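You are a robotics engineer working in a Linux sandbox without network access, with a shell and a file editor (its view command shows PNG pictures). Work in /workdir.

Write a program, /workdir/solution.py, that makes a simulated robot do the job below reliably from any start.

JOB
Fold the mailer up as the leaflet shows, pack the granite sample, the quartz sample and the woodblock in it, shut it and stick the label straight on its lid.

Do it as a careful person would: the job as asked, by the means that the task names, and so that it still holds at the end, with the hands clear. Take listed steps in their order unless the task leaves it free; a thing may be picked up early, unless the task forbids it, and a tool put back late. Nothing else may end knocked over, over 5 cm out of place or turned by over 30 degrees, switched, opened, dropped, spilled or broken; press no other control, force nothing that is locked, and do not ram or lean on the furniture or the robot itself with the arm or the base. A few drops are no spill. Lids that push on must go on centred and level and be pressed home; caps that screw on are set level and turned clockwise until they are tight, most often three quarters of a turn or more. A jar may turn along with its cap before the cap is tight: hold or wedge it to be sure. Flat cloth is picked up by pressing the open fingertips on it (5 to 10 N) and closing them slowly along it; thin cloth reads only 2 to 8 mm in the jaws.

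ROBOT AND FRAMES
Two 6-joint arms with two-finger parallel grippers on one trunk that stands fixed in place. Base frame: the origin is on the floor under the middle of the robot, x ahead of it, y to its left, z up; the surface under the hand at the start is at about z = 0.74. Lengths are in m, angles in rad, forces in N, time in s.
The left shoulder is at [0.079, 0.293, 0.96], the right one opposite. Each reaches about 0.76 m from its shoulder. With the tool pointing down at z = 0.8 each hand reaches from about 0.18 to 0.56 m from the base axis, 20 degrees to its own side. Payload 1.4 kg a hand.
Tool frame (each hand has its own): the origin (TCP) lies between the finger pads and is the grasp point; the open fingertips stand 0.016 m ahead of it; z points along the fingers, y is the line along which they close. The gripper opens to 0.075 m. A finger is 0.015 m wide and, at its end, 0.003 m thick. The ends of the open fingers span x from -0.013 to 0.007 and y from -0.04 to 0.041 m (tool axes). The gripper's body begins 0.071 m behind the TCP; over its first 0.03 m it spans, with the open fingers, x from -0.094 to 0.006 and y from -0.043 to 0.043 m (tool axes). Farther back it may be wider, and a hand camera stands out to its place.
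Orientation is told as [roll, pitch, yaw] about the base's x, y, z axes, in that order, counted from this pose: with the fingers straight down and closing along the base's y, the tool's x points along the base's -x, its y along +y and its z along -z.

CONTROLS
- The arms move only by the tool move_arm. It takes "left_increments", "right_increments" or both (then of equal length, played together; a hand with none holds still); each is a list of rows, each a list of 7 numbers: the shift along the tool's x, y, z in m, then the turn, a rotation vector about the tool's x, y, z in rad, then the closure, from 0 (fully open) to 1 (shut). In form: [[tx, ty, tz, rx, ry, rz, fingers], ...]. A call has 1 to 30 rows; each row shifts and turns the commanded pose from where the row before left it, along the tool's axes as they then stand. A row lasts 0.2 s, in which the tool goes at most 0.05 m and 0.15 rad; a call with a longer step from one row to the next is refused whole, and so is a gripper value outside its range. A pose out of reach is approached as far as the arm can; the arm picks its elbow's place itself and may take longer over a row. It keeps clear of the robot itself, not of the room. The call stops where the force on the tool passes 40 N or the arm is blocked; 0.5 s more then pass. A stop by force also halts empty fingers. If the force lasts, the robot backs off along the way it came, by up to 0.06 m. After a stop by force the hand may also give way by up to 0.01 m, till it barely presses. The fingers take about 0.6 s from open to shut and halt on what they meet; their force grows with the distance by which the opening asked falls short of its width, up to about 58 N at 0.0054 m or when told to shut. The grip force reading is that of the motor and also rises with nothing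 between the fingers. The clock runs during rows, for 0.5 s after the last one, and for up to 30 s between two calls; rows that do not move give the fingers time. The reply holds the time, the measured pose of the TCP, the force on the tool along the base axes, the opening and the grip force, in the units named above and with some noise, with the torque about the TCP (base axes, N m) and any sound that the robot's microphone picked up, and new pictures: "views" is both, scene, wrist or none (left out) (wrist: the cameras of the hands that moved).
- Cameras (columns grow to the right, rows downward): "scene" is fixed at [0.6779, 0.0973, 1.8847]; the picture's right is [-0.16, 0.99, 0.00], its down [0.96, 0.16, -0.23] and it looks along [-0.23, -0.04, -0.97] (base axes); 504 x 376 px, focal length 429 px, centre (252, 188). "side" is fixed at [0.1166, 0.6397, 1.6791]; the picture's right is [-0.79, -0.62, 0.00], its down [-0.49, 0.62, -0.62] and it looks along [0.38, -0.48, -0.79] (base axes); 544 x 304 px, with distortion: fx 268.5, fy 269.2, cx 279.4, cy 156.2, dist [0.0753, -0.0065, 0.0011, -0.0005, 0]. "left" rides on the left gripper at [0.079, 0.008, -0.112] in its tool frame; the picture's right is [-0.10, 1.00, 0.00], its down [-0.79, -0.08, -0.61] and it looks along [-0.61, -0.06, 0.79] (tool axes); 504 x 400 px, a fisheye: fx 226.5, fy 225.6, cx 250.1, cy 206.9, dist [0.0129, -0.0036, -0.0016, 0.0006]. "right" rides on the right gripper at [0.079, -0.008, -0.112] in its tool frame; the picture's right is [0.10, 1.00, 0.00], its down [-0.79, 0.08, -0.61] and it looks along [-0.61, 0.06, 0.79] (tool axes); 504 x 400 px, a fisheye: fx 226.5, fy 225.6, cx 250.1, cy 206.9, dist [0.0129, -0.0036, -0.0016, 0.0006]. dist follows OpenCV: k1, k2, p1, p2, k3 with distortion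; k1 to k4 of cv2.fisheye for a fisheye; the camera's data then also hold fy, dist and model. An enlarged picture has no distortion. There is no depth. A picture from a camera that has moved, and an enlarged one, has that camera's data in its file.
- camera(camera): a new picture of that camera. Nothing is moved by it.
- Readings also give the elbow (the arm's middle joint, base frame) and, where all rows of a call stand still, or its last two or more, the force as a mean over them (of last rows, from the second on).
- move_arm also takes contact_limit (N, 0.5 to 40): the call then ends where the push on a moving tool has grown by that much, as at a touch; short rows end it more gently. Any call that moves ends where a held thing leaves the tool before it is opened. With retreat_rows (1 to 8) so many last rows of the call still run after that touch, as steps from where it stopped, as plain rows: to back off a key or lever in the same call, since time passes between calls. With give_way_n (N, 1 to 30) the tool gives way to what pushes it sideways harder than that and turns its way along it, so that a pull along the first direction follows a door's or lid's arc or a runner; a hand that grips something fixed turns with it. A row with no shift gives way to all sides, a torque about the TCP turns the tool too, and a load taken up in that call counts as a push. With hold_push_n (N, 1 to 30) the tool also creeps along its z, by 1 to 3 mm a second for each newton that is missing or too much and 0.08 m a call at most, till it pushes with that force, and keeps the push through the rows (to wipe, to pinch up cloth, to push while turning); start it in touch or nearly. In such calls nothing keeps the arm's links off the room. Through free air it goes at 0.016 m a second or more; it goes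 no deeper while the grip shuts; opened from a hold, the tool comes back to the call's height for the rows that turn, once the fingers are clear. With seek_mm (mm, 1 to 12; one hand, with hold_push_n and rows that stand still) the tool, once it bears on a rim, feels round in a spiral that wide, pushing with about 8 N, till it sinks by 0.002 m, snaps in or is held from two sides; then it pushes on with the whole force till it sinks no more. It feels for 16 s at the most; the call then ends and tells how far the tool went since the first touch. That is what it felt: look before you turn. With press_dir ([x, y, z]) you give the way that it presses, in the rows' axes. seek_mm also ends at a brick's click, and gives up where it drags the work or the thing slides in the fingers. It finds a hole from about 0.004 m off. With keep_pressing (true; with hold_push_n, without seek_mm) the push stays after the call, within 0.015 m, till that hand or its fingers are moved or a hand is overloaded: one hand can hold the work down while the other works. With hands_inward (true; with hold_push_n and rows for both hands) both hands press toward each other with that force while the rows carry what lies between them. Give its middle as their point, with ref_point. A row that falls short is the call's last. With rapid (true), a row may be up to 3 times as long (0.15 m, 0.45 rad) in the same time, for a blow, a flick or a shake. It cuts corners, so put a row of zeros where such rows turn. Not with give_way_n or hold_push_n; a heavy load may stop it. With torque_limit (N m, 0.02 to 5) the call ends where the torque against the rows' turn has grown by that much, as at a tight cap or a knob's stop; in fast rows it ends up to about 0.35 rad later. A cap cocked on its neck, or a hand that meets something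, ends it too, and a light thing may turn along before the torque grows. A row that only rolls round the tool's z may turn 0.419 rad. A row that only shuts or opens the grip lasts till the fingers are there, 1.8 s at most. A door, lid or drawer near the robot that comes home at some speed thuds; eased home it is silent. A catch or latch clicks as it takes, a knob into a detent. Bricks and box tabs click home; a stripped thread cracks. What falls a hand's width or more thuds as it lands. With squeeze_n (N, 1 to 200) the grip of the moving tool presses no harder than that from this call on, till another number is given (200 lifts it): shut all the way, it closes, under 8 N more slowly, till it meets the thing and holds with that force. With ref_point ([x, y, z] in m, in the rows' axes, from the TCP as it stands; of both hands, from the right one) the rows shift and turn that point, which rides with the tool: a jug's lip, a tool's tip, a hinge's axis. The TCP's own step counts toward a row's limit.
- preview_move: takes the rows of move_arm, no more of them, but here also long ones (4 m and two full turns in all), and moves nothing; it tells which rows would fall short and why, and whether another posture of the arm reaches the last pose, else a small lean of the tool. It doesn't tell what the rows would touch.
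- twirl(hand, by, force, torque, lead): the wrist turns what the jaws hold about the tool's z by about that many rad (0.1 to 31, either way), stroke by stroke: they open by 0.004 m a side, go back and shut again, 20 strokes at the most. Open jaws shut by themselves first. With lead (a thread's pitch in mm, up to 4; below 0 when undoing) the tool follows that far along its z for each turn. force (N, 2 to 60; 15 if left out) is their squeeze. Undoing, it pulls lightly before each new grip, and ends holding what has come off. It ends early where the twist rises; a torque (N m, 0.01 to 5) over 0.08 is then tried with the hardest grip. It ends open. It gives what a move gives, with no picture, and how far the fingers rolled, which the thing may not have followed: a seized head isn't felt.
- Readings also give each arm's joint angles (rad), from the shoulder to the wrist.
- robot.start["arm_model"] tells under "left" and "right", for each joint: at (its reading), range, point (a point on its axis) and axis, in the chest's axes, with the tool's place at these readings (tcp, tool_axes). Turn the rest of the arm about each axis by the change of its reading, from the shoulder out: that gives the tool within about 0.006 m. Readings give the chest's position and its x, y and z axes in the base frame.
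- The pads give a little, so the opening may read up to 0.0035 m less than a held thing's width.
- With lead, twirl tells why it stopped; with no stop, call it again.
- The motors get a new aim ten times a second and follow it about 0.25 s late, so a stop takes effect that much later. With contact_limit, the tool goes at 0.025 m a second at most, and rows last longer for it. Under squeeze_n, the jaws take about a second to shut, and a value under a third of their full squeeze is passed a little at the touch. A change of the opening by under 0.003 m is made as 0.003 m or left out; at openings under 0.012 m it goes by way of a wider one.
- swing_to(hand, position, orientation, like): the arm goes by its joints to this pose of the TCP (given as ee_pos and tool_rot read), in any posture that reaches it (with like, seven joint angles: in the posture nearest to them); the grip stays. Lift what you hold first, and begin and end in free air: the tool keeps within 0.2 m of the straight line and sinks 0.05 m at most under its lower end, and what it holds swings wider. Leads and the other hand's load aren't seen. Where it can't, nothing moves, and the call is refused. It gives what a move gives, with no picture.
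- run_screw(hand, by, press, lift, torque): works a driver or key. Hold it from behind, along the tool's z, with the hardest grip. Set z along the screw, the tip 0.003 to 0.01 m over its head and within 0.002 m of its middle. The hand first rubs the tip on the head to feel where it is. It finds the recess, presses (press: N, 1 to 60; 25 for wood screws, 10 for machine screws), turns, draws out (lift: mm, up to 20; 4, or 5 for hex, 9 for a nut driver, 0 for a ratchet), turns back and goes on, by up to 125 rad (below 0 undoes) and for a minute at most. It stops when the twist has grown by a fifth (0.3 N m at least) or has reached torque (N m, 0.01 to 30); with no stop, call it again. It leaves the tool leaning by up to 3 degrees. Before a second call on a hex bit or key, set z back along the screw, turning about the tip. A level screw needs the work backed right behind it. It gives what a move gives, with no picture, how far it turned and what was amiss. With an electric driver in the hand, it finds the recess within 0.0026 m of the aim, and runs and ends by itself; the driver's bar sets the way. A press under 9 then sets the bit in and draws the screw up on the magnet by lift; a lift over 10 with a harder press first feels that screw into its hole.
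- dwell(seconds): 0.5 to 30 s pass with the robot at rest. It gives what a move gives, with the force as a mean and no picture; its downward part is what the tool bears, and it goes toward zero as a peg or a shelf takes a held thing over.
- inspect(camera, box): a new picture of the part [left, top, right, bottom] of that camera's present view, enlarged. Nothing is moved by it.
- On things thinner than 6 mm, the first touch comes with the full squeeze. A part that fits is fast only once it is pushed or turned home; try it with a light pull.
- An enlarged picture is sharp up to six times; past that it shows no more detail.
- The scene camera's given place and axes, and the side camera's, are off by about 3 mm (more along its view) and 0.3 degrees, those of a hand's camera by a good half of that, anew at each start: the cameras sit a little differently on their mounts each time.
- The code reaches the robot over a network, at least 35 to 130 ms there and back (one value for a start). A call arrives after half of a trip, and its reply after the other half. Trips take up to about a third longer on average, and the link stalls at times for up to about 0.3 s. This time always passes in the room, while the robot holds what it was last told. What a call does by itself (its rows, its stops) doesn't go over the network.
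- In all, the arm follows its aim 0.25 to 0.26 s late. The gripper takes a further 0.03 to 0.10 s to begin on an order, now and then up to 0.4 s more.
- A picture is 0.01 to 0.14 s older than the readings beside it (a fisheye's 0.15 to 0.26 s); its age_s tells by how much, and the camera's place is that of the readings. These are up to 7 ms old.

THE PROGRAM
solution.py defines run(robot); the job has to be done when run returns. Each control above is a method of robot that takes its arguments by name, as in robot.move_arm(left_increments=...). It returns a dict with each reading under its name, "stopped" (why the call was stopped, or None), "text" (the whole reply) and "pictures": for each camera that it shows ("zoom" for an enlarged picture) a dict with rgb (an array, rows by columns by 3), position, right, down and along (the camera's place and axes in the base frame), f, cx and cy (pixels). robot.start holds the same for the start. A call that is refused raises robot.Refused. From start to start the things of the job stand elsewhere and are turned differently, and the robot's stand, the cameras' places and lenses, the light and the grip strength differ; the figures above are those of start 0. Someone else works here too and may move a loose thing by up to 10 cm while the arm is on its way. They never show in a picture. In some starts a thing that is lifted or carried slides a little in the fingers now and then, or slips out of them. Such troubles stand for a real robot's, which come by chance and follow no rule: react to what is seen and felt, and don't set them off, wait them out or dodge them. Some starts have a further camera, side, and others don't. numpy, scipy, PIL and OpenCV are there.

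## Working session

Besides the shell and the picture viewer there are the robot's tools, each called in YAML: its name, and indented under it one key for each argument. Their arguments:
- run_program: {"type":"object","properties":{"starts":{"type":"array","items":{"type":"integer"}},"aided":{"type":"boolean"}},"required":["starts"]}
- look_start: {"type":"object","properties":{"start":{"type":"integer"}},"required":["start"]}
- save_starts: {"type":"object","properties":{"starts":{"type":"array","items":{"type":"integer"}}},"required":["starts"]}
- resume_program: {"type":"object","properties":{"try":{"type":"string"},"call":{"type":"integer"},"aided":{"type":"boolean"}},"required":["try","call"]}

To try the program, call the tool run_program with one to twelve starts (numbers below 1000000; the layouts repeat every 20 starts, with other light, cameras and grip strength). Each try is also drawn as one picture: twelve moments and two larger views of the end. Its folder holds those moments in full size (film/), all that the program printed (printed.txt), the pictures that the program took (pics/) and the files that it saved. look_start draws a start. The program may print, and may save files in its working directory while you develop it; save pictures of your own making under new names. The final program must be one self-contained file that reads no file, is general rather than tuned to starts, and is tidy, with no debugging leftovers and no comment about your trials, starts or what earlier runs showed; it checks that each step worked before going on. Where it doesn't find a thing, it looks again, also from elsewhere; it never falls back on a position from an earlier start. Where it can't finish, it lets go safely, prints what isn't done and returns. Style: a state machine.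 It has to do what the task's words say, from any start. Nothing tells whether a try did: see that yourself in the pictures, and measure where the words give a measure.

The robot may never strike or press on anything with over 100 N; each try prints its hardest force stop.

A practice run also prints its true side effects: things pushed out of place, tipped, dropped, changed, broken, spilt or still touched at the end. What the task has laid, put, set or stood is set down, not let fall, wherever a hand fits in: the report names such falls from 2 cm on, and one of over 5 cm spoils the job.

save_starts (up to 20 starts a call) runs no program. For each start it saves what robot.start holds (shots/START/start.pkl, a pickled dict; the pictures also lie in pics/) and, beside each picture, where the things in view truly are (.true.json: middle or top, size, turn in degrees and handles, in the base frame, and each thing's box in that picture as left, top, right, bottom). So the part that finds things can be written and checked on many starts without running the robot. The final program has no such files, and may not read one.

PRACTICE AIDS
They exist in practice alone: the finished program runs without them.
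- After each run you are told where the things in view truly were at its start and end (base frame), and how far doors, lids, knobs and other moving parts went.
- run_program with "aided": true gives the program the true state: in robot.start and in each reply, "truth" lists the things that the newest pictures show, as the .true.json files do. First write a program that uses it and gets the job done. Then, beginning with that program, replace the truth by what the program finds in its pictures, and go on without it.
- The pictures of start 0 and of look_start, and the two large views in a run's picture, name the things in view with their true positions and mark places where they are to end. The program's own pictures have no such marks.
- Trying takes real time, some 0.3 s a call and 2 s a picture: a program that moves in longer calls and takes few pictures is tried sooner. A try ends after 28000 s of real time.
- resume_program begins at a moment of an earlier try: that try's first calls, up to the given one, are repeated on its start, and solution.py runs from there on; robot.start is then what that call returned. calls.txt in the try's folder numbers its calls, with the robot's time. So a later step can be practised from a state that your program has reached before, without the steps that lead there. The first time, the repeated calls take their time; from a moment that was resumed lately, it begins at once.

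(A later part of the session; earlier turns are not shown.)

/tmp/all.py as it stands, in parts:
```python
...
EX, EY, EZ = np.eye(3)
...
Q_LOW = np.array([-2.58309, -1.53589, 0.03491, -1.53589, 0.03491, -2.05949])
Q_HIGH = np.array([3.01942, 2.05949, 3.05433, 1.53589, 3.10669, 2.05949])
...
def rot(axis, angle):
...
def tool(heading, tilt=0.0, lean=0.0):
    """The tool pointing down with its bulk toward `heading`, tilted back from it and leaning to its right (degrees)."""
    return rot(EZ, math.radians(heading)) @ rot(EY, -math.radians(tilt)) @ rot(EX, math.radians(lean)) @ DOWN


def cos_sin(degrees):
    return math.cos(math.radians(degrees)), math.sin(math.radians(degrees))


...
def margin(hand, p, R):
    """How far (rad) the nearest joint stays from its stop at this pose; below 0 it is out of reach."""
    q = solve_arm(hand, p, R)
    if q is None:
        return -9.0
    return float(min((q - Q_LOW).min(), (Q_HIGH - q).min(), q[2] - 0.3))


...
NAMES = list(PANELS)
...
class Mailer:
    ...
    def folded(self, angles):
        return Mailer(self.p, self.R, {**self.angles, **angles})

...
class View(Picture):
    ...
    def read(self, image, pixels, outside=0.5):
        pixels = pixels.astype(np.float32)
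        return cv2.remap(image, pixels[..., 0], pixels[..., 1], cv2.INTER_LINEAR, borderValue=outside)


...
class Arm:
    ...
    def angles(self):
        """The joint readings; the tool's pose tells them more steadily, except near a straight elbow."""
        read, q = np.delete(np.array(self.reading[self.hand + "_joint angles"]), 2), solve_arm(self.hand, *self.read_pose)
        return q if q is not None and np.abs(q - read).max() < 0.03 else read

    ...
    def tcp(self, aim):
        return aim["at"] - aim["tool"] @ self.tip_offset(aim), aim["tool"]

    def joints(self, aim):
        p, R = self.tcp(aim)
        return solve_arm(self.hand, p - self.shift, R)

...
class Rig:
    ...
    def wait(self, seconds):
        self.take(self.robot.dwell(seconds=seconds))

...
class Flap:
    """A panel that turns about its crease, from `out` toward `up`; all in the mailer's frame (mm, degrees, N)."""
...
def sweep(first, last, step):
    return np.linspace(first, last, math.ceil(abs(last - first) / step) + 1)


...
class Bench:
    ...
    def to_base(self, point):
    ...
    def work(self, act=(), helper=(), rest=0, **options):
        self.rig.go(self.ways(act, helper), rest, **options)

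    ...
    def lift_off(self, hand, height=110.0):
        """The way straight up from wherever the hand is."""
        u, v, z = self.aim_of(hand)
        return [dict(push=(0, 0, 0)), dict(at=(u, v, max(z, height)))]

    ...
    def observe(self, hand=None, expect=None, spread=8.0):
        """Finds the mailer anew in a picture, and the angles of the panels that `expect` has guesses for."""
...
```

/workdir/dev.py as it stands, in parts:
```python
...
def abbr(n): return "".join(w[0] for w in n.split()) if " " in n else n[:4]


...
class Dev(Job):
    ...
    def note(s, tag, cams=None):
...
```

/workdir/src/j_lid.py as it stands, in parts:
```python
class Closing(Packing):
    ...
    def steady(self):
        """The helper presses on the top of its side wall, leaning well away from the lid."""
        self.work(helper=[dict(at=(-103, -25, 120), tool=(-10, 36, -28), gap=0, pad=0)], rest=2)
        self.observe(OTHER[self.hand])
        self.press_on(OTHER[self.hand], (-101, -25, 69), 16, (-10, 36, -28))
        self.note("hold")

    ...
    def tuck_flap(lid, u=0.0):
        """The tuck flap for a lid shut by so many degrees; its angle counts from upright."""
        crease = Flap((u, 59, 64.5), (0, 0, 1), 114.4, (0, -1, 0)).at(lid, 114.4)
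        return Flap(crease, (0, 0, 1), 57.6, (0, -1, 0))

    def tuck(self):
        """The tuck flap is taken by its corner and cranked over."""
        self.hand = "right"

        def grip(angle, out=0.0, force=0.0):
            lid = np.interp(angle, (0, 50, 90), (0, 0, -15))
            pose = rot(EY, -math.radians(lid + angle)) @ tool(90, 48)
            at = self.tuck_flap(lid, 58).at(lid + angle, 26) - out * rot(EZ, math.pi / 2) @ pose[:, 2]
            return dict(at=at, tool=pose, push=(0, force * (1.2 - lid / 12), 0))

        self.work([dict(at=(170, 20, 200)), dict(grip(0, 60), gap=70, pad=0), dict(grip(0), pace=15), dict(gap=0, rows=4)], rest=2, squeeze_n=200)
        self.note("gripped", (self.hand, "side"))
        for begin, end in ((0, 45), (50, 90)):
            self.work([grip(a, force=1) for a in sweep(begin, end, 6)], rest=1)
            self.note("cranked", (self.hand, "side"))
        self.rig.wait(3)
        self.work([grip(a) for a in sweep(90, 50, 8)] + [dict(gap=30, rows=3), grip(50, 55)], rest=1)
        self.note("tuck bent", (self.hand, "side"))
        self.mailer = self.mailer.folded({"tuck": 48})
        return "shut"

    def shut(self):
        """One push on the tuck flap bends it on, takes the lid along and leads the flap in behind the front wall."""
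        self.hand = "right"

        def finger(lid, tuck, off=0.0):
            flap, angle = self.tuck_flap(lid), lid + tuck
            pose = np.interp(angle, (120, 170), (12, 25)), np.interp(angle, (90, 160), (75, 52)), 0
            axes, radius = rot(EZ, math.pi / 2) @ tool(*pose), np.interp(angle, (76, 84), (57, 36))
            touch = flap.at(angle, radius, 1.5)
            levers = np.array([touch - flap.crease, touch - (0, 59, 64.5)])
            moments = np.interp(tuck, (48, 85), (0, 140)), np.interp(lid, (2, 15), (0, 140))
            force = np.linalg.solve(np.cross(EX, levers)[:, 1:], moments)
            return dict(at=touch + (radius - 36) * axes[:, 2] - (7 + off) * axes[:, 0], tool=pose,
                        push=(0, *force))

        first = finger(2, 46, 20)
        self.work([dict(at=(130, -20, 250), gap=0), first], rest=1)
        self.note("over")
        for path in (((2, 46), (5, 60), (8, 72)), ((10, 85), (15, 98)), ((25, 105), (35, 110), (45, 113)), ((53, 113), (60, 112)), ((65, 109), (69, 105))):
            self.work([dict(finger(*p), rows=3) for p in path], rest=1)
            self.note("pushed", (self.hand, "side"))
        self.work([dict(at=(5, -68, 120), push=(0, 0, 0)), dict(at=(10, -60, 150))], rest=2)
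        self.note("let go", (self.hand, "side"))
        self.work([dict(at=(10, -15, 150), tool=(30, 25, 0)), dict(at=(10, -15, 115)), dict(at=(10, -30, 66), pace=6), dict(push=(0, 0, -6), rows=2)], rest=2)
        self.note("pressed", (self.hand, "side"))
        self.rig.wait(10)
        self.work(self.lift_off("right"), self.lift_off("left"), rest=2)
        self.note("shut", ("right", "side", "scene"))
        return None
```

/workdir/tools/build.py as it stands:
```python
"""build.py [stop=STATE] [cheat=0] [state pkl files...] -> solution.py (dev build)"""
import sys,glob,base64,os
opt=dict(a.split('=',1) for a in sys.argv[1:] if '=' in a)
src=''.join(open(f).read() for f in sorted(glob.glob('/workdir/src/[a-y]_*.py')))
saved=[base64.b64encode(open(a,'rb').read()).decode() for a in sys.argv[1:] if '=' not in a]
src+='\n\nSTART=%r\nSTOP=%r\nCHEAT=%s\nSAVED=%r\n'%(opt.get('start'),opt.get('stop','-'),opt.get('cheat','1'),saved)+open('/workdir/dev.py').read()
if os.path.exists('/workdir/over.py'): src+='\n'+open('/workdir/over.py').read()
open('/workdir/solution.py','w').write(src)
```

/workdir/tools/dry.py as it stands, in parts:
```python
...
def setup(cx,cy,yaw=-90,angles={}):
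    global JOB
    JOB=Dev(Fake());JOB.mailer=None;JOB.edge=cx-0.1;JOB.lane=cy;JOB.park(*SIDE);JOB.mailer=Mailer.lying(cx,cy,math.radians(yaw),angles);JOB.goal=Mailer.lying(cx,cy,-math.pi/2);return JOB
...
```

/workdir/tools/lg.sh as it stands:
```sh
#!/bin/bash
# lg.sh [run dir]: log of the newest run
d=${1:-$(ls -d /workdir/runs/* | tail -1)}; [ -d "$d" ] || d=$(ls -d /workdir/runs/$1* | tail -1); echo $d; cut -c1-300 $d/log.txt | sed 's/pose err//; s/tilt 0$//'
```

```bash
cd /workdir && cat > /tmp/t1.py <<'E'
import sys
sys.argv=['x']
exec(open('/workdir/tools/dry.py').read().split("if __name__")[0])
for cy in (-0.03,0.06,0.11):
    job=setup(0.395,cy); job.hand='right'
    a=job.arms['right']
    for at,tl in (((0,20,230),(12,75,0)),((0,20,230),(25,75,0)),((0,20,230),(35,75,0)),((0,20,230),(25,70,0)),((0,-10,200),(25,75,0)),((130,-20,250),(30,50,0)),((60,-20,250),(30,60,0))):
        aim={**job.to_base(dict(at=at,tool=tl)),'pad':0,'gap':0}
        q=a.joints(aim)
        print(cy,at,tl,np.degrees(q), np.degrees(np.minimum(q-Q_LOW,Q_HIGH-q)).min())
E
python /tmp/t1.py
```

```text
-0.03 (0, 20, 230) (12, 75, 0) [ 50.6   1.2 136.3 -28.6 127.   11.7] 38.65754340909719
-0.03 (0, 20, 230) (25, 75, 0) [ 44.3  -2.4 141.  -32.7 108.6   5.2] 34.02054316068494
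-0.03 (0, 20, 230) (35, 75, 0) [ 38.6  -3.6 142.4 -33.7  93.5   0.9] 32.6312198363213
-0.03 (0, 20, 230) (25, 70, 0) [ 43.7  -3.  136.1 -22.  107.5   6.6] 38.92240091848854
-0.03 (0, -10, 200) (25, 75, 0) [ 48.8  -1.7 148.9 -40.9 112.9   6.5] 26.128392253901193
-0.03 (130, -20, 250) (30, 50, 0) [ 21.1 -20.8 128.7  22.5  83.2  -5.8] 46.34962320982514
-0.03 (60, -20, 250) (30, 60, 0) [ 35.8 -19.4 135.2   4.3  95.    2.9] 39.8180607991478
0.06 (0, 20, 230) (12, 75, 0) [ 59.2  15.9 118.1 -22.5 135.2  15.6] 42.82351751929048
0.06 (0, 20, 230) (25, 75, 0) [ 54.7  11.7 125.  -29.5 118.6   8.4] 49.98421997167713
0.06 (0, 20, 230) (35, 75, 0) [ 50.4   9.6 128.  -32.2 104.8   4.1] 46.95304530269315
0.06 (0, 20, 230) (25, 70, 0) [ 54.   11.2 120.1 -18.7 117.1  10.7] 54.85469154719092
0.06 (0, -10, 200) (25, 75, 0) [ 58.8  12.7 131.9 -36.8 122.5   9.8] 43.09704160247718
0.06 (130, -20, 250) (30, 50, 0) [ 38.6 -10.3 121.1  19.5  96.6   5.5] 53.8853256476927
0.06 (60, -20, 250) (30, 60, 0) [ 49.6  -4.8 123.5   2.8 106.9  10.1] 51.45119589582966
0.11 (0, 20, 230) (12, 75, 0) [ 62.7  24.3 105.8 -17.2 138.4  17.6] 39.61415710706753
0.11 (0, 20, 230) (25, 75, 0) [ 58.9  19.7 114.1 -25.9 122.6   9.9] 55.44089355824053
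0.11 (0, 20, 230) (35, 75, 0) [ 55.1  17.3 118.  -29.4 109.4   5.4] 56.981165561647934
0.11 (0, 20, 230) (25, 70, 0) [ 58.2  19.4 109.1 -15.  121.   12.6] 57.03966223293322
0.11 (0, -10, 200) (25, 75, 0) [ 62.7  20.6 120.7 -32.6 126.2  11.3] 51.79093350042902
0.11 (130, -20, 250) (30, 50, 0) [ 45.7  -2.7 114.3  19.5 102.   10.3] 60.731641161564994
0.11 (60, -20, 250) (30, 60, 0) [ 55.    3.9 114.7   4.  111.5  13.1] 60.341328543039836
```

```bash
cd /workdir && python - <<'E'
s=open('src/j_lid.py').read()
s=s.replace("pose = np.interp(angle, (120, 170), (12, 25)), np.interp(angle, (90, 160), (75, 52)), 0","pose = np.interp(angle, (120, 170), (12, 22)), np.interp(angle, (90, 160), (80, 54)), 0")
s=s.replace("dict(at=(130, -20, 250), gap=0), first]","dict(at=(130, -20, 250), tool=(30, 55, 0), gap=0), first]")
open('src/j_lid.py','w').write(s)
E
python tools/build.py runs/039_start2/state_361_tuck.pkl && python tools/dry.py tuck 0.395,0.06 0.395,-0.03 0.395,0.11 $(cat /tmp/box) lw:90 rw:90
```

```text
-- 0.395,0.06
   tuck:1335 r n=44 r:tuck=-6@42
   tuck:1338 r n=12 r:tuck=-6@0
   tuck:1338 r n=9 r:tuck=-3@8 r:lid=-2@8
   tuck:1341 r n=16 r:lid=-2@0 r:tuck=-3@0
tuck 1 s
   shut:1365 r n=10 r:tuck=-3@4
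   shut:1369 r n=21 r:tuck=-14@10
   shut:1372 r n=5 r:tuck=-5@2
shut -2 s
-- 0.395,-0.03
   tuck:1335 r n=42 r:tuck=-6@40
   tuck:1338 r n=18 r:tuck=-6@0
   tuck:1338 r n=10 r:lid=-2@8 r:tuck=-3@8
   tuck:1341 r n=17 r:lid=-2@0 r:tuck=-3@0
tuck 1 s
   shut:1365 r n=10 r:tuck=-3@4
   shut:1369 r n=21 r:tuck=-14@10
   shut:1372 r n=5 r:tuck=-5@2
shut -2 s
-- 0.395,0.11
   tuck:1335 r n=45 mr=3@14 mr'=3@14 r:tuck=-6@42
   tuck:1338 r n=11 r:tuck=-6@0
   tuck:1338 r n=9 r:tuck=-3@8 r:lid=-2@8
   tuck:1341 r n=14 r:lid=-2@0 r:tuck=-3@0
tuck 0 s
   shut:1365 r n=10 r:tuck=-3@4
   shut:1369 r n=21 r:tuck=-14@10
   shut:1372 r n=5 r:tuck=-5@2
shut -2 s
```

resume_program:
  try: "039_start2"
  call: 361
  aided: true

```text
start 2: the program ran to its end; ended at 674 s after 43 calls; force stops 0; side effects: sample box lid is still touched; picture: runs/040_start2/film.png
truly, at the start (base frame, m): mailer middle [0.415, 0.061, 0.741], turned -70.0 degrees; granite sample middle [0.54, 0.474, 0.749], turned 45.0 degrees; mailer inside top [0.418, 0.063, 0.743], turned -70.0 degrees; quartz sample middle [0.612, 0.324, 0.749], turned 15.0 degrees; woodblock middle [0.342, -0.261, 0.749], turned -23.0 degrees; label middle [0.596, -0.253, 0.815], turned -88.0 degrees; mailer right front ear middle [0.373, -0.088, 0.741], turned to -0.0 degrees (shut 90.0, open 0.0); mailer front wall middle [0.33, 0.031, 0.741], turned to 0.0 degrees (shut 90.0, open 0.0); mailer right outer wall middle [0.46, -0.066, 0.741], turned to -0.0 degrees (shut 90.0, open 0.0); mailer right wall top middle [0.472, -0.099, 0.741], turned to 0.0 degrees (shut 90.0, open 0.0); mailer right inner wall middle [0.484, -0.131, 0.741], turned to 0.0 degrees (shut 90.0, open 0.0); mailer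 right back ear middle [0.541, -0.027, 0.741], turned to 0.0 degrees (shut 90.0, open 0.0); mailer left front ear middle [0.288, 0.15, 0.741], turned to -0.0 degrees (shut 90.0, open 0.0); mailer back wall middle [0.5, 0.092, 0.741], turned to -0.0 degrees (shut 90.0, open 0.0); mailer left inner wall middle [0.345, 0.253, 0.741], turned to 0.0 degrees (shut 90.0, open 0.0); mailer left outer wall middle [0.369, 0.188, 0.741], turned to -0.0 degrees (shut 90.0, open 0.0)
truly, at the end (base frame, m): mailer middle [0.397, 0.058, 0.741], turned -87.0 degrees; granite sample middle [0.4, 0.106, 0.752], turned 95.0 degrees; mailer inside top [0.401, 0.058, 0.743], turned -87.0 degrees; quartz sample middle [0.409, 0.055, 0.752], turned -88.0 degrees; woodblock middle [0.405, 0.002, 0.752], turned -91.0 degrees; label middle [0.596, -0.253, 0.815], turned -88.0 degrees; mailer tuck flap middle [0.322, 0.054, 0.844], turned to 36.5 degrees (shut 90.0, open 0.0); mailer lid middle [0.402, 0.058, 0.827], turned to 65.2 degrees (shut 90.0, open 0.0); mailer left lid wing middle [0.387, 0.149, 0.806], turned to 90.7 degrees (shut 90.0, open 0.0); mailer left wall top middle [0.392, 0.158, 0.805], turned to 89.2 degrees (shut 90.0, open 0.0); mailer left front ear middle [0.359, 0.156, 0.771], turned to 89.5 degrees (shut 90.0, open 0.0); mailer left outer wall middle [0.391, 0.161, 0.773], turned to 89.6 degrees (shut 90.0, open 0.0); mailer left inner wall middle [0.392, 0.154, 0.774], turned to 90.2 degrees (shut 90.0, open 0.0); mailer front wall middle [0.339, 0.055, 0.773], turned to 90.7 degrees (shut 90.0, open 0.0); mailer right lid wing middle [0.397, -0.032, 0.806], turned to 95.8 degrees (shut 90.0, open 0.0); mailer left back ear middle [0.424, 0.16, 0.771], turned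 to 89.5 degrees (shut 90.0, open 0.0)
truly, parts that move: mailer right front ear turns from 90 (shut) to 0 (open) degrees: -0 at the start, -0 to 90 on the way, 89.5 at the end; mailer front wall turns from 90 (shut) to 0 (open) degrees: 0 at the start, 0 to 90.7 on the way, 90.7 at the end; mailer right outer wall turns from 90 (shut) to 0 (open) degrees: -0 at the start, -0 to 90.4 on the way, 89.6 at the end; mailer right wall top turns from 90 (shut) to 0 (open) degrees: 0 at the start, 0 to 80.9 on the way, 80.9 at the end; mailer right inner wall turns from 90 (shut) to 0 (open) degrees: 0 at the start, 0 to 98.6 on the way, 98.3 at the end; mailer right back ear turns from 90 (shut) to 0 (open) degrees: 0 at the start, 0 to 0 on the way, 0 at the end; mailer left front ear turns from 90 (shut) to 0 (open) degrees: -0 at the start, -0 to 90 on the way, 89.5 at the end; mailer back wall turns from 90 (shut) to 0 (open) degrees: -0 at the start, -0 to 90 on the way, 90 at the end
```

```bash
cd /workdir && tools/lg.sh && cat tools/see.py
```

```text
/workdir/runs/040_start2
== tuck #361 t614
gripped #363 t621 r [ 58  59 205] d[ 1 -2 -9] F[0 0 0] w2.1/56 l [-99 -17  68] d[ 1 -7  1] F[  1   1 -20] w0.0/44 | fron=90 lid=2 tuck=-2 lfe=90 lbe=90 lo=90 lt=89 li=91 lw=91 rw=96 |  [0.6 1.2 1.5] 0.5 
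cranked #366 t625 r [ 58  41 197] d[ 1 -4 -6] F[1 1 0] w2.1/57 l [-99 -17  68] d[ 2 -6  1] F[  1   1 -20] w0.0/44 | fron=90 lid=6 tuck=38 lfe=90 lbe=90 lo=90 lt=89 li=90 lw=91 rw=96 |  [0.6 1.2 1.5] 0.5 
cranked #369 t628 r [ 58  63 182] d[3 0 1] F[ 0  1 -1] w2.1/57 l [-99 -17  68] d[ 2 -6  1] F[  0   1 -19] w0.0/44 | fron=90 lid=-6 tuck=83 lfe=90 lbe=90 lo=90 lt=89 li=90 lw=91 rw=96 |  [0.6 0.2 1.5] -0.5 
tuck bent #373 t635 r [ 99  11 219] d[ 1 -3 -3] F[0 0 0] w30.0/0 l [-99 -17  68] d[ 2 -6  1] F[  1   2 -20] w0.0/44 | fron=90 lid=2 tuck=46 lfe=90 lbe=90 lo=90 lt=89 li=90 lw=91 rw=96 |  [0.6 0.2 1.5] -0.5 
== shut #375 t637
over #377 t641 r [ -5  38 241] d[ 2  0 -3] F[-1  1  0] w0.0/43 l [-99 -17  68] d[ 2 -6  1] F[  0   1 -18] w0.0/43 | fron=90 back=90 lid=2 tuck=46 lfe=90 lbe=90 lo=90 lt=89 li=90 lw=91 |  [0.6 0.2 1.5] -0.5 
pushed #379 t644 r [ -2   9 192] d[1 1 1] F[-1  1 -4] w0.0/44 l [-99 -17  68] d[ 2 -6  0] F[  0   1 -19] w0.0/44 | fron=90 lid=7 tuck=74 lfe=90 lbe=90 lo=90 lt=89 li=90 lw=91 rw=96 |  [ 0.5 -0.8  1.5] -0.5 
pushed #382 t646 r [  0  -2 169] d[-2  4 10] F[ 0  0 -5] w0.0/44 l [-99 -17  68] d[ 2 -6  0] F[  1   1 -19] w0.0/44 | fron=90 lid=20 tuck=73 lfe=90 lbe=90 lo=90 lt=89 li=90 lw=91 rw=96 |  [ 0.5 -0.8  1.5] -0.5 
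pushed #385 t648 r [ -1 -33 118] d[ 6 11  3] F[ 0  1 -2] w0.0/44 l [-99 -17  68] d[ 2 -6  1] F[  0   0 -20] w0.0/44 | fron=90 lid=59 tuck=46 lfe=90 lbe=90 lo=90 lt=89 li=90 lw=91 rw=96 |  [ 0.5 -0.8  1.5] -0.5 
pushed #388 t651 r [ -2 -43  92] d[ 8 17  8] F[ 0 -1 -2] w0.0/44 l [-99 -17  68] d[ 2 -7  0] F[  1   2 -19] w0.0/44 | fron=90 lid=71 tuck=46 lfe=90 lbe=90 lo=90 lt=89 li=90 lw=91 rw=96 |  [ 0.5 -0.8  1.5] -0.5 
pushed #391 t653 r [ -2 -49  76] d[ 7 19 13] F[ 0 -1 -2] w0.0/44 l [-99 -17  68] d[ 2 -6  1] F[  0   1 -19] w0.0/44 | fron=90 lid=79 tuck=46 lfe=90 lbe=90 lo=90 lt=89 li=90 lw=91 rw=96 |  [ 0.5 -0.8  1.5] -0.5 
let go #394 t655 r [ 10 -60 150] d[-1  1 -1] F[0 0 1] w0.0/44 l [-99 -17  68] d[ 2 -6  1] F[  1   1 -19] w0.0/43 | fron=90 lid=45 tuck=46 lfe=90 lbe=90 lo=90 lt=89 li=90 lw=91 rw=96 |  [ 0.5 -0.8  1.5] -0.5 
pressed #397 t660 r [ 10 -30  66] d[-1 -4  6] F[ -1   1 -11] w0.0/44 l [-99 -17  68] d[ 2 -6  0] F[  1   1 -19] w0.0/44 | fron=90 lid=87 tuck=33 lfe=90 lbe=90 lo=90 lt=89 li=90 lw=91 rw=96 |  [ 0.5 -0.8  1.5] -0.5 
shut #401 t673 r [ 10 -30 110] d[-1  0  1] F[0 0 0] w0.0/44 | fron=91 lid=65 tuck=36 lfe=90 lbe=90 lo=90 lt=89 li=90 lw=91 rw=96 |  [ 0.5 -0.8  1.5] -0.5 
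"""see.py cols scale RUN:n,n,.. [RUN:n..] -> view/a.png (pictures by call number)"""
exec(open('/workdir/tools/common.py').read())
cols,scale=int(sys.argv[1]),float(sys.argv[2]);ims=[]
for a in sys.argv[3:]:
    run,ns=a.split(':');tr=trace(run)
    for n in ns.split(','):
        over=n.endswith('o');r=tr[int(n.rstrip('o'))]
        im=overlay(placed(r),Mailer(*r['mailer']),1,allrim=True) if over else Image.open(r['file']).convert('RGB')
        if r['cams'][0] in SIDE: im=im.rotate(180)
        im=im.resize((int(im.width*scale),int(im.height*scale)),Image.BICUBIC);ImageDraw.Draw(im).text((3,3),'%s #%s %s'%(run,n,r['opts'].get('camera')),fill=(255,255,0));ims.append(im)
W,H=max(i.width for i in ims),max(i.height for i in ims)
M=Image.new('RGB',(W*min(cols,len(ims)),H*-(-len(ims)//cols)))
for k,im in enumerate(ims): M.paste(im,(k%cols*W,k//cols*H))
M.save('/workdir/view/a.png')
```

```bash
cd /workdir && python tools/see.py 3 1 040_start2:377,379,380,382,383,385,386,388,389
```

```text
(no output)
```

View /workdir/view/a.png

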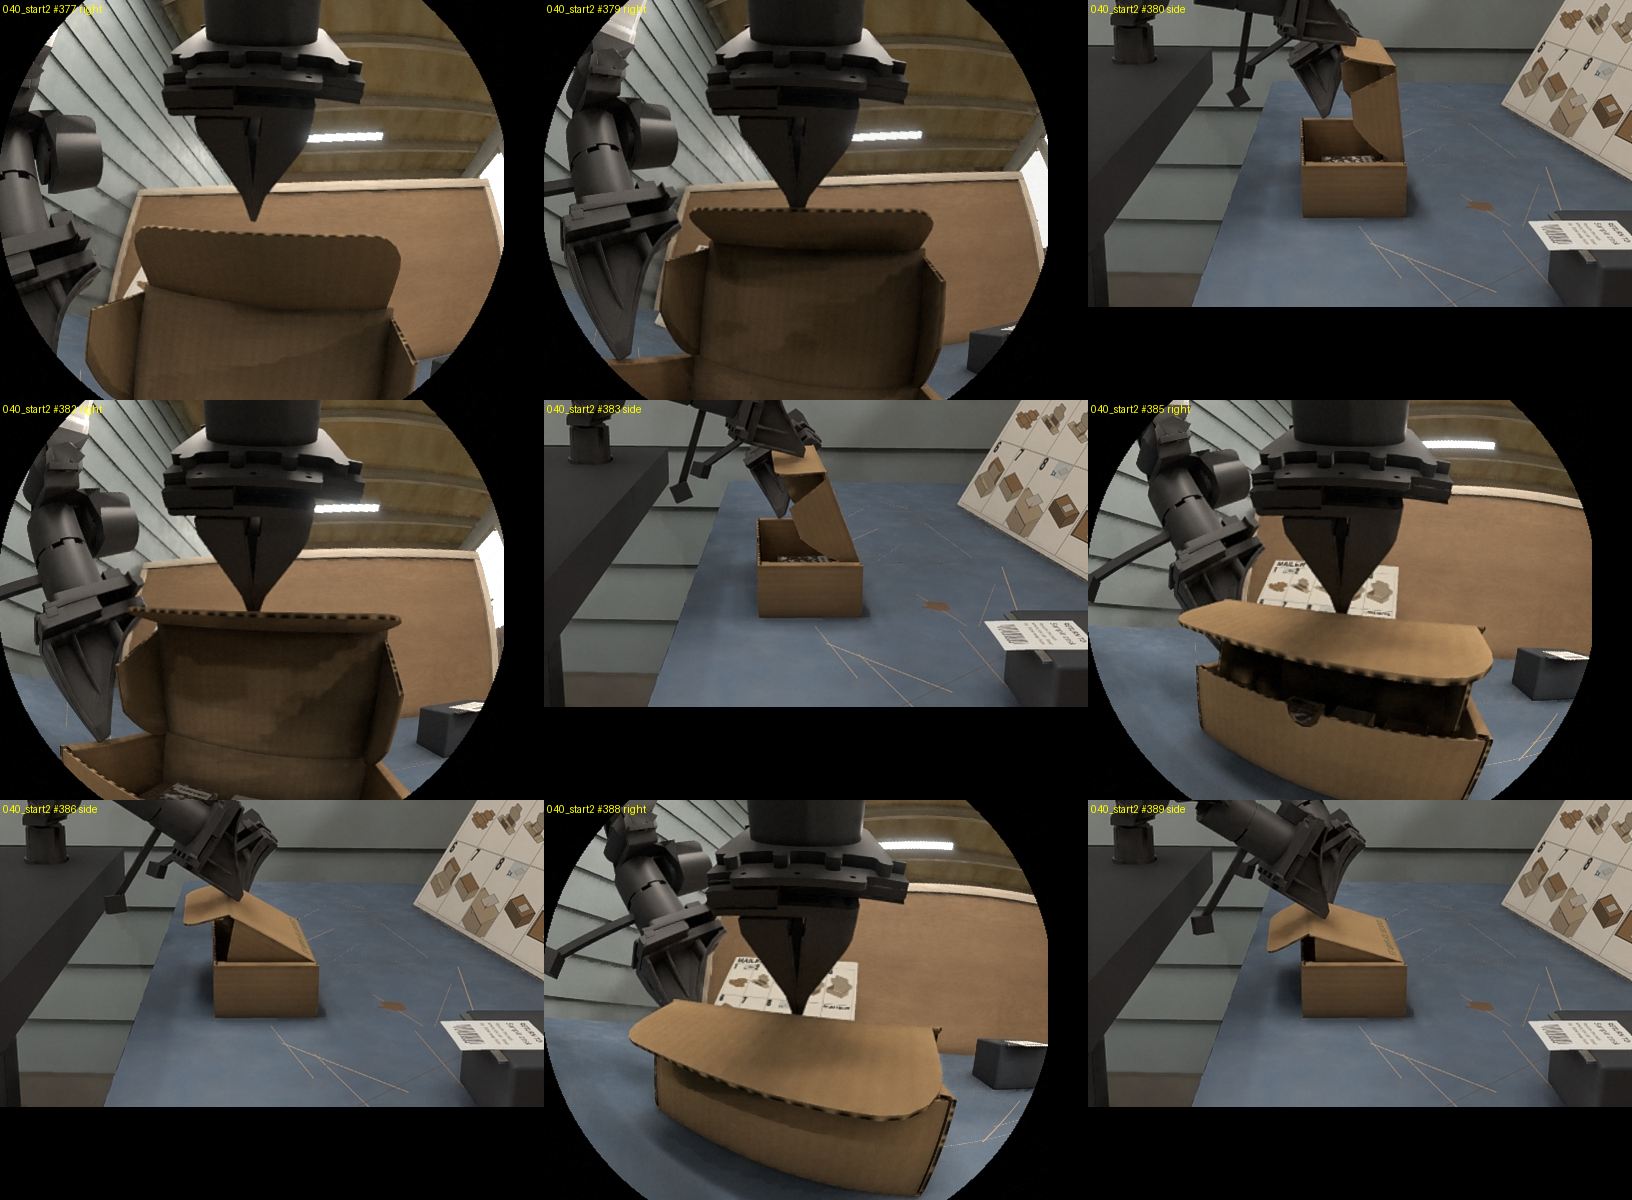

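```bash
cd /workdir && python - <<'E'
s=open('src/j_lid.py').read()
i=s.index("    def tuck(self):")
s=s[:i]+'''    def tuck(self):
        """The tuck flap is taken by its corner and cranked over."""
        self.hand = "right"

        def grip(angle, out=0.0, force=0.0):
            lid = np.interp(angle, (0, 50, 112), (0, 0, -18))
            pose = rot(EY, -math.radians(lid + angle)) @ tool(90, 48)
            at = self.tuck_flap(lid, 46).at(lid + angle, 32) - out * rot(EZ, math.pi / 2) @ pose[:, 2]
            return dict(at=at, tool=pose, push=(0, force * (1.2 - lid / 14), 0))

        self.work([dict(at=(170, 20, 200), tool=(60, 45, 0)), dict(grip(0, 60), gap=70, pad=0), dict(grip(0), pace=15), dict(gap=0, rows=4)],
                  rest=2, squeeze_n=200)
        self.note("gripped", (self.hand, "side"))
        for begin, end in ((0, 84), (90, 112)):
            self.work([grip(a, force=1) for a in sweep(begin, end, 6)], rest=1)
            self.note("cranked", (self.hand, "side"))
        self.work([grip(a) for a in sweep(112, 56, 8)] + [dict(gap=30, rows=3), grip(56, 60)], rest=1)
        self.note("tuck bent", (self.hand, "side"))
        self.mailer = self.mailer.folded({"tuck": 55})
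        return "shut"

    def shut(self):
        """One fingertip keeps the tuck flap bent in while the other draws the lid down, and then presses it home."""
        self.hand = "right"

        def jaws(lid, tuck, spare=0.0):
            flap, swing = self.tuck_flap(lid, 20), np.interp(lid, (5, 60), (0, 28))
            radius = np.interp(lid, (45, 72), (41, 28))
            front = flap.at(lid + tuck, radius, 1.5)
            depth = radius * cos_sin(180 + swing - lid - tuck)[0]
            gap = radius * cos_sin(180 + swing - lid - tuck)[1] + max(depth, 0) * math.tan(math.radians(lid - swing)) + 3
            push = flap.push(lid + tuck, 0, np.interp(tuck, (55, 105), (0, 130)) / radius) + flap.push(lid, 0, min(lid / 8, 1.5))
            return dict(at=front + (0, 0, 2), tool=rot(EY, -math.radians(swing)) @ tool(90, 28), gap=gap + spare, pad=1, push=push)

        first = jaws(0, 55, 28)
        self.work([dict(at=(130, -10, 235), tool=(70, 45, 0)), dict(first, at=first["at"] + (0, 0, 25))], rest=1)
        self.note("over", (self.hand, "side"))
        for path in (((0, 55, 28), (2, 70, 24), (3, 85, 20)), ((3, 100, 20), (3, 112, 18)), ((5, 113), (15, 113), (25, 113)),
                     ((35, 113), (45, 113), (53, 113)), ((60, 113), (66, 111), (72, 108))):
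            self.work([dict(jaws(*p), rows=3) for p in path], rest=1)
            self.note("pushed", (self.hand, "side"))
        lid = Flap((20, 59, 64.5), (0, 0, 1), 114.4, (0, -1, 0))
        self.work([dict(at=lid.at(73, 85, 3.5), pad=-1, gap=75, push=(0, 0, -2), rows=4), dict(at=lid.at(78, 90, 3.5), tool=(90, 28, 0), rows=3)], rest=1)
        self.note("opened", (self.hand, "side"))
        self.work([dict(at=lid.at(90, 95, 2), pace=5, push=(0, 0, -4)), dict(push=(0, 0, -8), rows=2)], rest=2)
        self.note("pressed", (self.hand, "side"))
        self.rig.wait(10)
        self.work(self.lift_off("right"), self.lift_off("left"), rest=2)
        self.note("shut", ("right", "side", "scene"))
        self.rig.wait(15)
        self.note("later", ("right",))
        return None
'''
open('src/j_lid.py','w').write(s)
E
python tools/build.py runs/039_start2/state_361_tuck.pkl && cat > /tmp/t2.py <<'E'
import sys
sys.argv=['x']
exec(open('/workdir/tools/dry.py').read().split("if __name__")[0])
full={abbr(n):n for n in NAMES}
ang={full[x.split(':')[0]]:float(x.split(':')[1]) for x in (open('/tmp/box').read()+' lw:90 rw:90').split()}
for cy in (-0.03,0.06,0.11):
    print('--',cy)
    job=setup(0.395,cy,angles=ang); job.hand='right'; job.steady(); job.work([dict(at=(140,-10,130),tool=(0,40,45))])
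    job.tuck(); job.shut()
E
python /tmp/t2.py
```

```text
-- -0.03
   press_on:839<steady:1291 r n=8 l:lo=-2@2 l:lt=-2@2 l:lfe=2@2 l:li=1@2
   tuck:1335 r n=23 r:tuck=-6@20
   tuck:1339 r n=29 r:tuck=-6@0
   tuck:1339 r n=8 mr=2@4 mr'=-21@6 r:lid=-3@6 r:tuck=-1@4 r:rw=-13@6
   tuck:1341 r n=21 mr=2@4 mr'=-21@0 r:lid=-3@0 r:tuck=-1@2 r:rw=-13@0
   shut:1364 r n=10 r:tuck=-4@4
   shut:1364 r n=7 r:tuck=-1@6
   shut:1364 r n=10 r:tuck=-13@8 r:lid=0@2
   shut:1364 r n=10 r:tuck=-14@0
   shut:1367 r n=10 r:fron=-0@0
   shut:1372 r n=7 l:lfe=2@0 l:lo=-2@0 l:lt=-2@0 l:li=1@0
-- 0.06
   press_on:839<steady:1291 r n=8 l:lo=-2@2 l:lt=-2@2 l:lfe=2@2 l:li=1@2
   tuck:1335 r n=23 r:tuck=-6@20
   tuck:1339 r n=23 r:tuck=-6@0
   tuck:1339 r n=6 mr=2@2 mr'=-10@4 r:tuck=-1@2 r:lid=-3@4 r:rw=-13@4
   tuck:1341 r n=21 mr=2@0 mr'=-10@0 r:lid=-3@0 r:tuck=-1@2 r:rw=-13@0Traceback (most recent call last):
  File "/tmp/t2.py", line 9, in <module>
    job.tuck(); job.shut()
                ~~~~~~~~^^
  File "solution.py", line 1360, in shut
  File "solution.py", line 819, in work
  File "solution.py", line 657, in go
  File "<string>", line 50, in dry_move
  File "solution.py", line 573, in commands
Trouble: the right hand does not reach there
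```

```bash
cd /workdir && cat > /tmp/t1.py <<'E'
import sys
sys.argv=['x']
exec(open('/workdir/tools/dry.py').read().split("if __name__")[0])
def show(job,tag,at,tl,hand='right'):
    a=job.arms[hand];job.hand=hand
    aim={**job.to_base(dict(at=at,tool=tl)),'pad':0,'gap':0}
    q=a.joints(aim)
    print(tag, None if q is None else np.round(np.degrees(q)).astype(int), 'm=%.0f'%np.degrees(margin(hand,*a.tcp(aim))))
for cy in (-0.03,0.11):
    job=setup(0.395,cy)
    for tilt in (38,48,60):
      for lid,ang in ((0,0),(-15,90),(-18,112),(-28,112)):
        pose=rot(EY,-math.radians(lid+ang))@tool(90,tilt)
        show(job,'crank %s t%d %d/%d'%(cy,tilt,lid,ang),job.tuck_flap(lid,46).at(lid+ang,32),pose)
    for u in (20,50):
      for tilt in (28,40,50):
        for sw,at in ((0,(u,45,225)),(15,(u,45,225)),(15,(u,35,165)),(28,(u,-30,85))):
            show(job,'V %s u%d t%d sw%d %s'%(cy,u,tilt,sw,at),at,rot(EY,-math.radians(sw))@tool(90,tilt))
E
python /tmp/t1.py
```

```text
crank -0.03 t38 0/0 [ 20  29  74  62  55 -65] m=26
crank -0.03 t38 -15/90 [ 33  17 153 -68  84 -82] m=20
crank -0.03 t38 -18/112 [  33   45  151 -109   85  -92] m=-21
crank -0.03 t38 -28/112 [ 31  33 150 -88  83 -87] m=-0
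crank -0.03 t48 0/0 [ 17  26  82  54  45 -66] m=34
crank -0.03 t48 -15/90 [ 26  18 153 -71  67 -83] m=17
crank -0.03 t48 -18/112 [  26   44  151 -109   68  -92] m=-21
crank -0.03 t48 -28/112 [ 24  34 149 -89  66 -87] m=-1
crank -0.03 t60 0/0 [ 13  25  91  44  32 -66] m=30
crank -0.03 t60 -15/90 [ 18  22 151 -73  48 -84] m=15
crank -0.03 t60 -18/112 [  18   44  149 -105   48  -92] m=-17
crank -0.03 t60 -28/112 [ 17  36 146 -88  47 -88] m=0
V -0.03 u20 t28 sw0 (20, 45, 225) [ 28  33  62  71  66 -59] m=17
V -0.03 u20 t28 sw15 (20, 45, 225) [ 31  19  86  48  74 -58] m=40
V -0.03 u20 t28 sw15 (20, 35, 165) [ 32  18 100  34  74 -58] m=54
V -0.03 u20 t28 sw28 (20, -30, 85) [ 43  11 137  -7  86 -53] m=38
V -0.03 u20 t40 sw0 (20, 45, 225) [ 24  27  75  59  54 -60] m=29
V -0.03 u20 t40 sw15 (20, 45, 225) [ 26  14  95  38  61 -61] m=50
V -0.03 u20 t40 sw15 (20, 35, 165) [ 27  15 108  24  61 -60] m=58
V -0.03 u20 t40 sw28 (20, -30, 85) [ 36  10 144 -19  72 -57] m=31
V -0.03 u20 t50 sw0 (20, 45, 225) [ 20  23  84  50  44 -60] m=38
V -0.03 u20 t50 sw15 (20, 45, 225) [ 22  13 102  30  50 -62] m=48
V -0.03 u20 t50 sw15 (20, 35, 165) [ 23  14 114  16  50 -61] m=48
V -0.03 u20 t50 sw28 (20, -30, 85) [ 31  13 148 -29  60 -59] m=27
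V -0.03 u50 t28 sw0 (50, 45, 225) [ 25  30  67  71  65 -63] m=17
V -0.03 u50 t28 sw15 (50, 45, 225) [ 27  15  90  48  72 -62] m=40
V -0.03 u50 t28 sw15 (50, 35, 165) [ 28  16 104  34  72 -61] m=54
V -0.03 u50 t28 sw28 (50, -30, 85) [ 38   8 141  -7  84 -57] m=34
V -0.03 u50 t40 sw0 (50, 45, 225) [ 20  25  78  62  53 -65] m=26
V -0.03 u50 t40 sw15 (50, 45, 225) [ 22  12  98  40  59 -65] m=48
V -0.03 u50 t40 sw15 (50, 35, 165) [ 23  13 111  26  59 -64] m=54
V -0.03 u50 t40 sw28 (50, -30, 85) [ 31   7 147 -18  69 -61] m=28
V -0.03 u50 t50 sw0 (50, 45, 225) [ 16  22  85  54  43 -66] m=34
V -0.03 u50 t50 sw15 (50, 45, 225) [ 18  11 103  34  47 -66] m=45
V -0.03 u50 t50 sw15 (50, 35, 165) [ 18  13 115  19  47 -66] m=45
V -0.03 u50 t50 sw28 (50, -30, 85) [ 25  10 150 -27  55 -63] m=25
crank 0.11 t38 0/0 [ 36  45  49  61  60 -47] m=27
crank 0.11 t38 -15/90 [ 52  29 130 -57 102 -78] m=31
crank 0.11 t38 -18/112 [ 52  48 128 -90 104 -93] m=-2
crank 0.11 t38 -28/112 [ 49  41 127 -73 101 -85] m=15
crank 0.11 t48 0/0 [ 33  37  67  45  52 -46] m=43
crank 0.11 t48 -15/90 [ 47  29 133 -62  88 -79] m=26
crank 0.11 t48 -18/112 [ 47  47 131 -91  89 -93] m=-3
crank 0.11 t48 -28/112 [ 45  40 129 -76  86 -86] m=12
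crank 0.11 t60 0/0 [ 30  32  83  24  41 -41] m=39
crank 0.11 t60 -15/90 [ 40  31 134 -67  70 -80] m=21
crank 0.11 t60 -18/112 [ 40  46 132 -90  70 -93] m=-2
crank 0.11 t60 -28/112 [ 38  41 129 -77  68 -86] m=11
V 0.11 u20 t28 sw0 (20, 45, 225) None m=-516
V 0.11 u20 t28 sw15 (20, 45, 225) [ 46  41  53  56  81 -45] m=32
V 0.11 u20 t28 sw15 (20, 35, 165) [ 47  38  71  41  81 -45] m=47
V 0.11 u20 t28 sw28 (20, -30, 85) [ 57  31 108   3  96 -42] m=67
V 0.11 u20 t40 sw0 (20, 45, 225) [ 39  45  47  60  60 -44] m=28
V 0.11 u20 t40 sw15 (20, 45, 225) [ 42  31  72  38  70 -46] m=50
V 0.11 u20 t40 sw15 (20, 35, 165) [ 43  31  86  24  71 -45] m=64
V 0.11 u20 t40 sw28 (20, -30, 85) [ 54  27 119 -14  85 -44] m=56
V 0.11 u20 t50 sw0 (20, 45, 225) [ 36  36  67  42  52 -41] m=46
V 0.11 u20 t50 sw15 (20, 45, 225) [ 39  27  85  24  61 -46] m=59
V 0.11 u20 t50 sw15 (20, 35, 165) [ 40  28  96  10  61 -45] m=59
V 0.11 u20 t50 sw28 (20, -30, 85) [ 50  27 126 -28  75 -46] m=49
V 0.11 u50 t28 sw0 (50, 45, 225) None m=-516
V 0.11 u50 t28 sw15 (50, 45, 225) [ 43  35  63  53  79 -48] m=35
V 0.11 u50 t28 sw15 (50, 35, 165) [ 44  33  79  38  80 -47] m=50
V 0.11 u50 t28 sw28 (50, -30, 85) [ 55  26 115   0  94 -44] m=60
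V 0.11 u50 t40 sw0 (50, 45, 225) [ 36  39  56  58  59 -46] m=30
V 0.11 u50 t40 sw15 (50, 45, 225) [ 39  27  79  37  68 -49] m=51
V 0.11 u50 t40 sw15 (50, 35, 165) [ 40  27  93  23  69 -48] m=65
V 0.11 u50 t40 sw28 (50, -30, 85) [ 51  23 125 -16  83 -46] m=50
V 0.11 u50 t50 sw0 (50, 45, 225) [ 33  32  72  42  50 -45] m=46
V 0.11 u50 t50 sw15 (50, 45, 225) [ 36  23  90  24  59 -48] m=57
V 0.11 u50 t50 sw15 (50, 35, 165) [ 37  24 102  10  59 -47] m=57
V 0.11 u50 t50 sw28 (50, -30, 85) [ 47  24 132 -29  72 -48] m=43
```

```bash
cd /workdir && python - <<'E'
s=open('src/j_lid.py').read()
s=s.replace("(0, 50, 112), (0, 0, -18))","(0, 40, 105), (0, 0, -27))").replace("((0, 84), (90, 112))","((0, 78), (84, 105))").replace("sweep(112, 56, 8)","sweep(105, 52, 8)").replace("grip(56, 60)","grip(52, 60)")
s=s.replace("lid / 14)","lid / 20)")
s=s.replace("self.tuck_flap(lid, 20)","self.tuck_flap(lid, 40)").replace("@ tool(90, 28)","@ tool(90, 40)").replace("tool=(90, 28, 0)","tool=(90, 40, 0)").replace("Flap((20, 59, 64.5)","Flap((40, 59, 64.5)").replace("front + (0, 0, 2)","front + (0, 0, 3)")
s=s.replace('''        self.mailer = self.mailer.folded({"tuck": 55})
''','''        self.observe(self.hand, {"lid": -5, "tuck": 54})
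''')
s=s.replace('''        first = jaws(0, 55, 28)
''','''        lid, tuck = self.mailer.angles["lid"], self.mailer.angles["tuck"]
        first = jaws(lid, tuck, 28)
''').replace("(((0, 55, 28), (2, 70, 24), (3, 85, 20)), ((3, 100, 20), (3, 112, 18)), ((5, 113), (15, 113), (25, 113)),","(((lid, tuck, 28), (lid + 2, 70, 24), (lid + 3, 85, 20)), ((lid + 3, 100, 20), (lid + 3, 112, 18)), ((lid + 5, 113), (12, 113), (25, 113)),")
s=s.replace("min(lid / 8, 1.5)","np.clip(lid / 8, 0, 1.5)").replace("max(depth, 0) * math.tan(math.radians(lid - swing))","max(depth, 0) * math.tan(math.radians(max(lid - swing, 0)))")
open('src/j_lid.py','w').write(s)
E
python tools/build.py runs/039_start2/state_361_tuck.pkl && python /tmp/t2.py
```

```text
-- -0.03
   press_on:839<steady:1291 r n=8 l:lo=-2@2 l:lt=-2@2 l:lfe=2@2 l:li=1@2
   tuck:1335 r n=23 r:tuck=-6@20
   tuck:1339 r n=21 r:tuck=-6@0
   tuck:1339 r n=6 r:lid=-5@4 r:tuck=-5@4 r:rw=-7@4
   tuck:1341 r n=20 r:lid=-5@0 r:tuck=-5@0 r:rw=-7@0
   shut:1365 r n=10 r:tuck=-4@4
   shut:1365 r n=10 r:lid=2@2 r:tuck=-13@6
   shut:1365 r n=10 r:tuck=-3@0
   shut:1368 r n=10 r:fron=-0@0
   shut:1373 r n=7 l:lfe=2@0 l:lo=-2@0 l:lt=-2@0 l:li=1@0
-- 0.06
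   press_on:839<steady:1291 r n=8 l:lo=-2@2 l:lt=-2@2 l:lfe=2@2 l:li=1@2
   tuck:1335 r n=23 r:tuck=-6@20
   tuck:1339 r n=20 r:tuck=-6@0
   tuck:1339 r n=6 r:lid=-5@4 r:tuck=-5@4 r:rw=-7@4
   tuck:1341 r n=14 r:lid=-5@0 r:tuck=-5@0 r:rw=-7@0
   shut:1365 r n=10 r:tuck=-4@4
   shut:1365 r n=10 r:lid=2@2 r:tuck=-13@6
   shut:1365 r n=10 r:tuck=-3@0
   shut:1368 r n=10 r:fron=-0@0
   shut:1373 r n=7 l:lfe=2@0 l:lo=-2@0 l:lt=-2@0 l:li=1@0
-- 0.11
   press_on:839<steady:1291 r n=8 l:lo=-2@2 l:lt=-2@2 l:lfe=2@2 l:li=1@2
   tuck:1335 r n=23 r:tuck=-6@20
   tuck:1339 r n=17 r:tuck=-6@0
   tuck:1339 r n=6 r:lid=-5@4 r:tuck=-5@4 r:rw=-7@4
   tuck:1341 r n=14 r:lid=-5@0 r:tuck=-5@0 r:rw=-7@0
   shut:1365 r n=10 r:tuck=-4@4
   shut:1365 r n=10 r:lid=2@2 r:tuck=-13@6
   shut:1365 r n=10 r:tuck=-3@0
   shut:1368 r n=10 r:fron=-0@0
   shut:1373 r n=7 l:lfe=2@0 l:lo=-2@0 l:lt=-2@0 l:li=1@0
```

resume_program:
  try: "039_start2"
  call: 361
  aided: true

```text
start 2: the program ran to its end; ended at 657 s after 39 calls; force stops 0; side effects: sample box lid is still touched; sample box left roll is still touched; picture: runs/041_start2/film.png
truly, at the start (base frame, m): mailer middle [0.415, 0.061, 0.741], turned -70.0 degrees; granite sample middle [0.54, 0.474, 0.749], turned 45.0 degrees; mailer inside top [0.418, 0.063, 0.743], turned -70.0 degrees; quartz sample middle [0.612, 0.324, 0.749], turned 15.0 degrees; woodblock middle [0.342, -0.261, 0.749], turned -23.0 degrees; label middle [0.596, -0.253, 0.815], turned -88.0 degrees; mailer right front ear middle [0.373, -0.088, 0.741], turned to -0.0 degrees (shut 90.0, open 0.0); mailer front wall middle [0.33, 0.031, 0.741], turned to 0.0 degrees (shut 90.0, open 0.0); mailer right outer wall middle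 [0.46, -0.066, 0.741], turned to -0.0 degrees (shut 90.0, open 0.0); mailer right wall top middle [0.472, -0.099, 0.741], turned to 0.0 degrees (shut 90.0, open 0.0); mailer right inner wall middle [0.484, -0.131, 0.741], turned to 0.0 degrees (shut 90.0, open 0.0); mailer right back ear middle [0.541, -0.027, 0.741], turned to 0.0 degrees (shut 90.0, open 0.0); mailer left front ear middle [0.288, 0.15, 0.741], turned to -0.0 degrees (shut 90.0, open 0.0); mailer back wall middle [0.5, 0.092, 0.741], turned to -0.0 degrees (shut 90.0, open 0.0); mailer left inner wall middle [0.345, 0.253, 0.741], turned to 0.0 degrees (shut 90.0, open 0.0); mailer left outer wall middle [0.369, 0.188, 0.741], turned to -0.0 degrees (shut 90.0, open 0.0)
truly, at the end (base frame, m): mailer middle [0.397, 0.057, 0.741], turned -87.0 degrees; granite sample middle [0.399, 0.105, 0.752], turned 95.0 degrees; mailer inside top [0.401, 0.057, 0.743], turned -87.0 degrees; quartz sample middle [0.409, 0.054, 0.752], turned -88.0 degrees; woodblock middle [0.405, 0.002, 0.752], turned -92.0 degrees; label middle [0.596, -0.253, 0.815], turned -88.0 degrees; mailer left wall top middle [0.392, 0.157, 0.805], turned to 88.9 degrees (shut 90.0, open 0.0); mailer right lid wing middle [0.411, -0.032, 0.845], turned to 95.7 degrees (shut 90.0, open 0.0); mailer left lid wing middle [0.402, 0.149, 0.845], turned to 90.9 degrees (shut 90.0, open 0.0); mailer left front ear middle [0.359, 0.156, 0.772], turned to 89.5 degrees (shut 90.0, open 0.0); mailer left outer wall middle [0.392, 0.161, 0.773], turned to 89.6 degrees (shut 90.0, open 0.0); mailer left inner wall middle [0.392, 0.154, 0.774], turned to 90.4 degrees (shut 90.0, open 0.0); mailer lid middle [0.428, 0.059, 0.855], turned to 26.4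 degrees (shut 90.0, open 0.0); mailer tuck flap middle [0.375, 0.056, 0.898], turned to 78.6 degrees (shut 90.0, open 0.0); mailer right wall top middle [0.401, -0.043, 0.805], turned to 81.0 degrees (shut 90.0, open 0.0); mailer right inner wall middle [0.401, -0.039, 0.775], turned to 98.3 degrees (shut 90.0, open 0.0)
truly, parts that move: mailer right front ear turns from 90 (shut) to 0 (open) degrees: -0 at the start, -0 to -0 on the way, -0 at the end; mailer front wall turns from 90 (shut) to 0 (open) degrees: 0 at the start, 0 to 89.6 on the way, 89.6 at the end; mailer right outer wall turns from 90 (shut) to 0 (open) degrees: -0 at the start, -0 to 89.6 on the way, 89.6 at the end; mailer right wall top turns from 90 (shut) to 0 (open) degrees: 0 at the start, 0 to 81 on the way, 81 at the end; mailer right inner wall turns from 90 (shut) to 0 (open) degrees: 0 at the start, 0 to 98.3 on the way, 98.3 at the end; mailer right back ear turns from 90 (shut) to 0 (open) degrees: 0 at the start, 0 to 0 on the way, 0 at the end; mailer left front ear turns from 90 (shut) to 0 (open) degrees: -0 at the start, -0 to 90 on the way, 89.5 at the end; mailer back wall turns from 90 (shut) to 0 (open) degrees: -0 at the start, -0 to 91.2 on the way, 91.2 at the end
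FAILED in shut a move was stopped on its way
```

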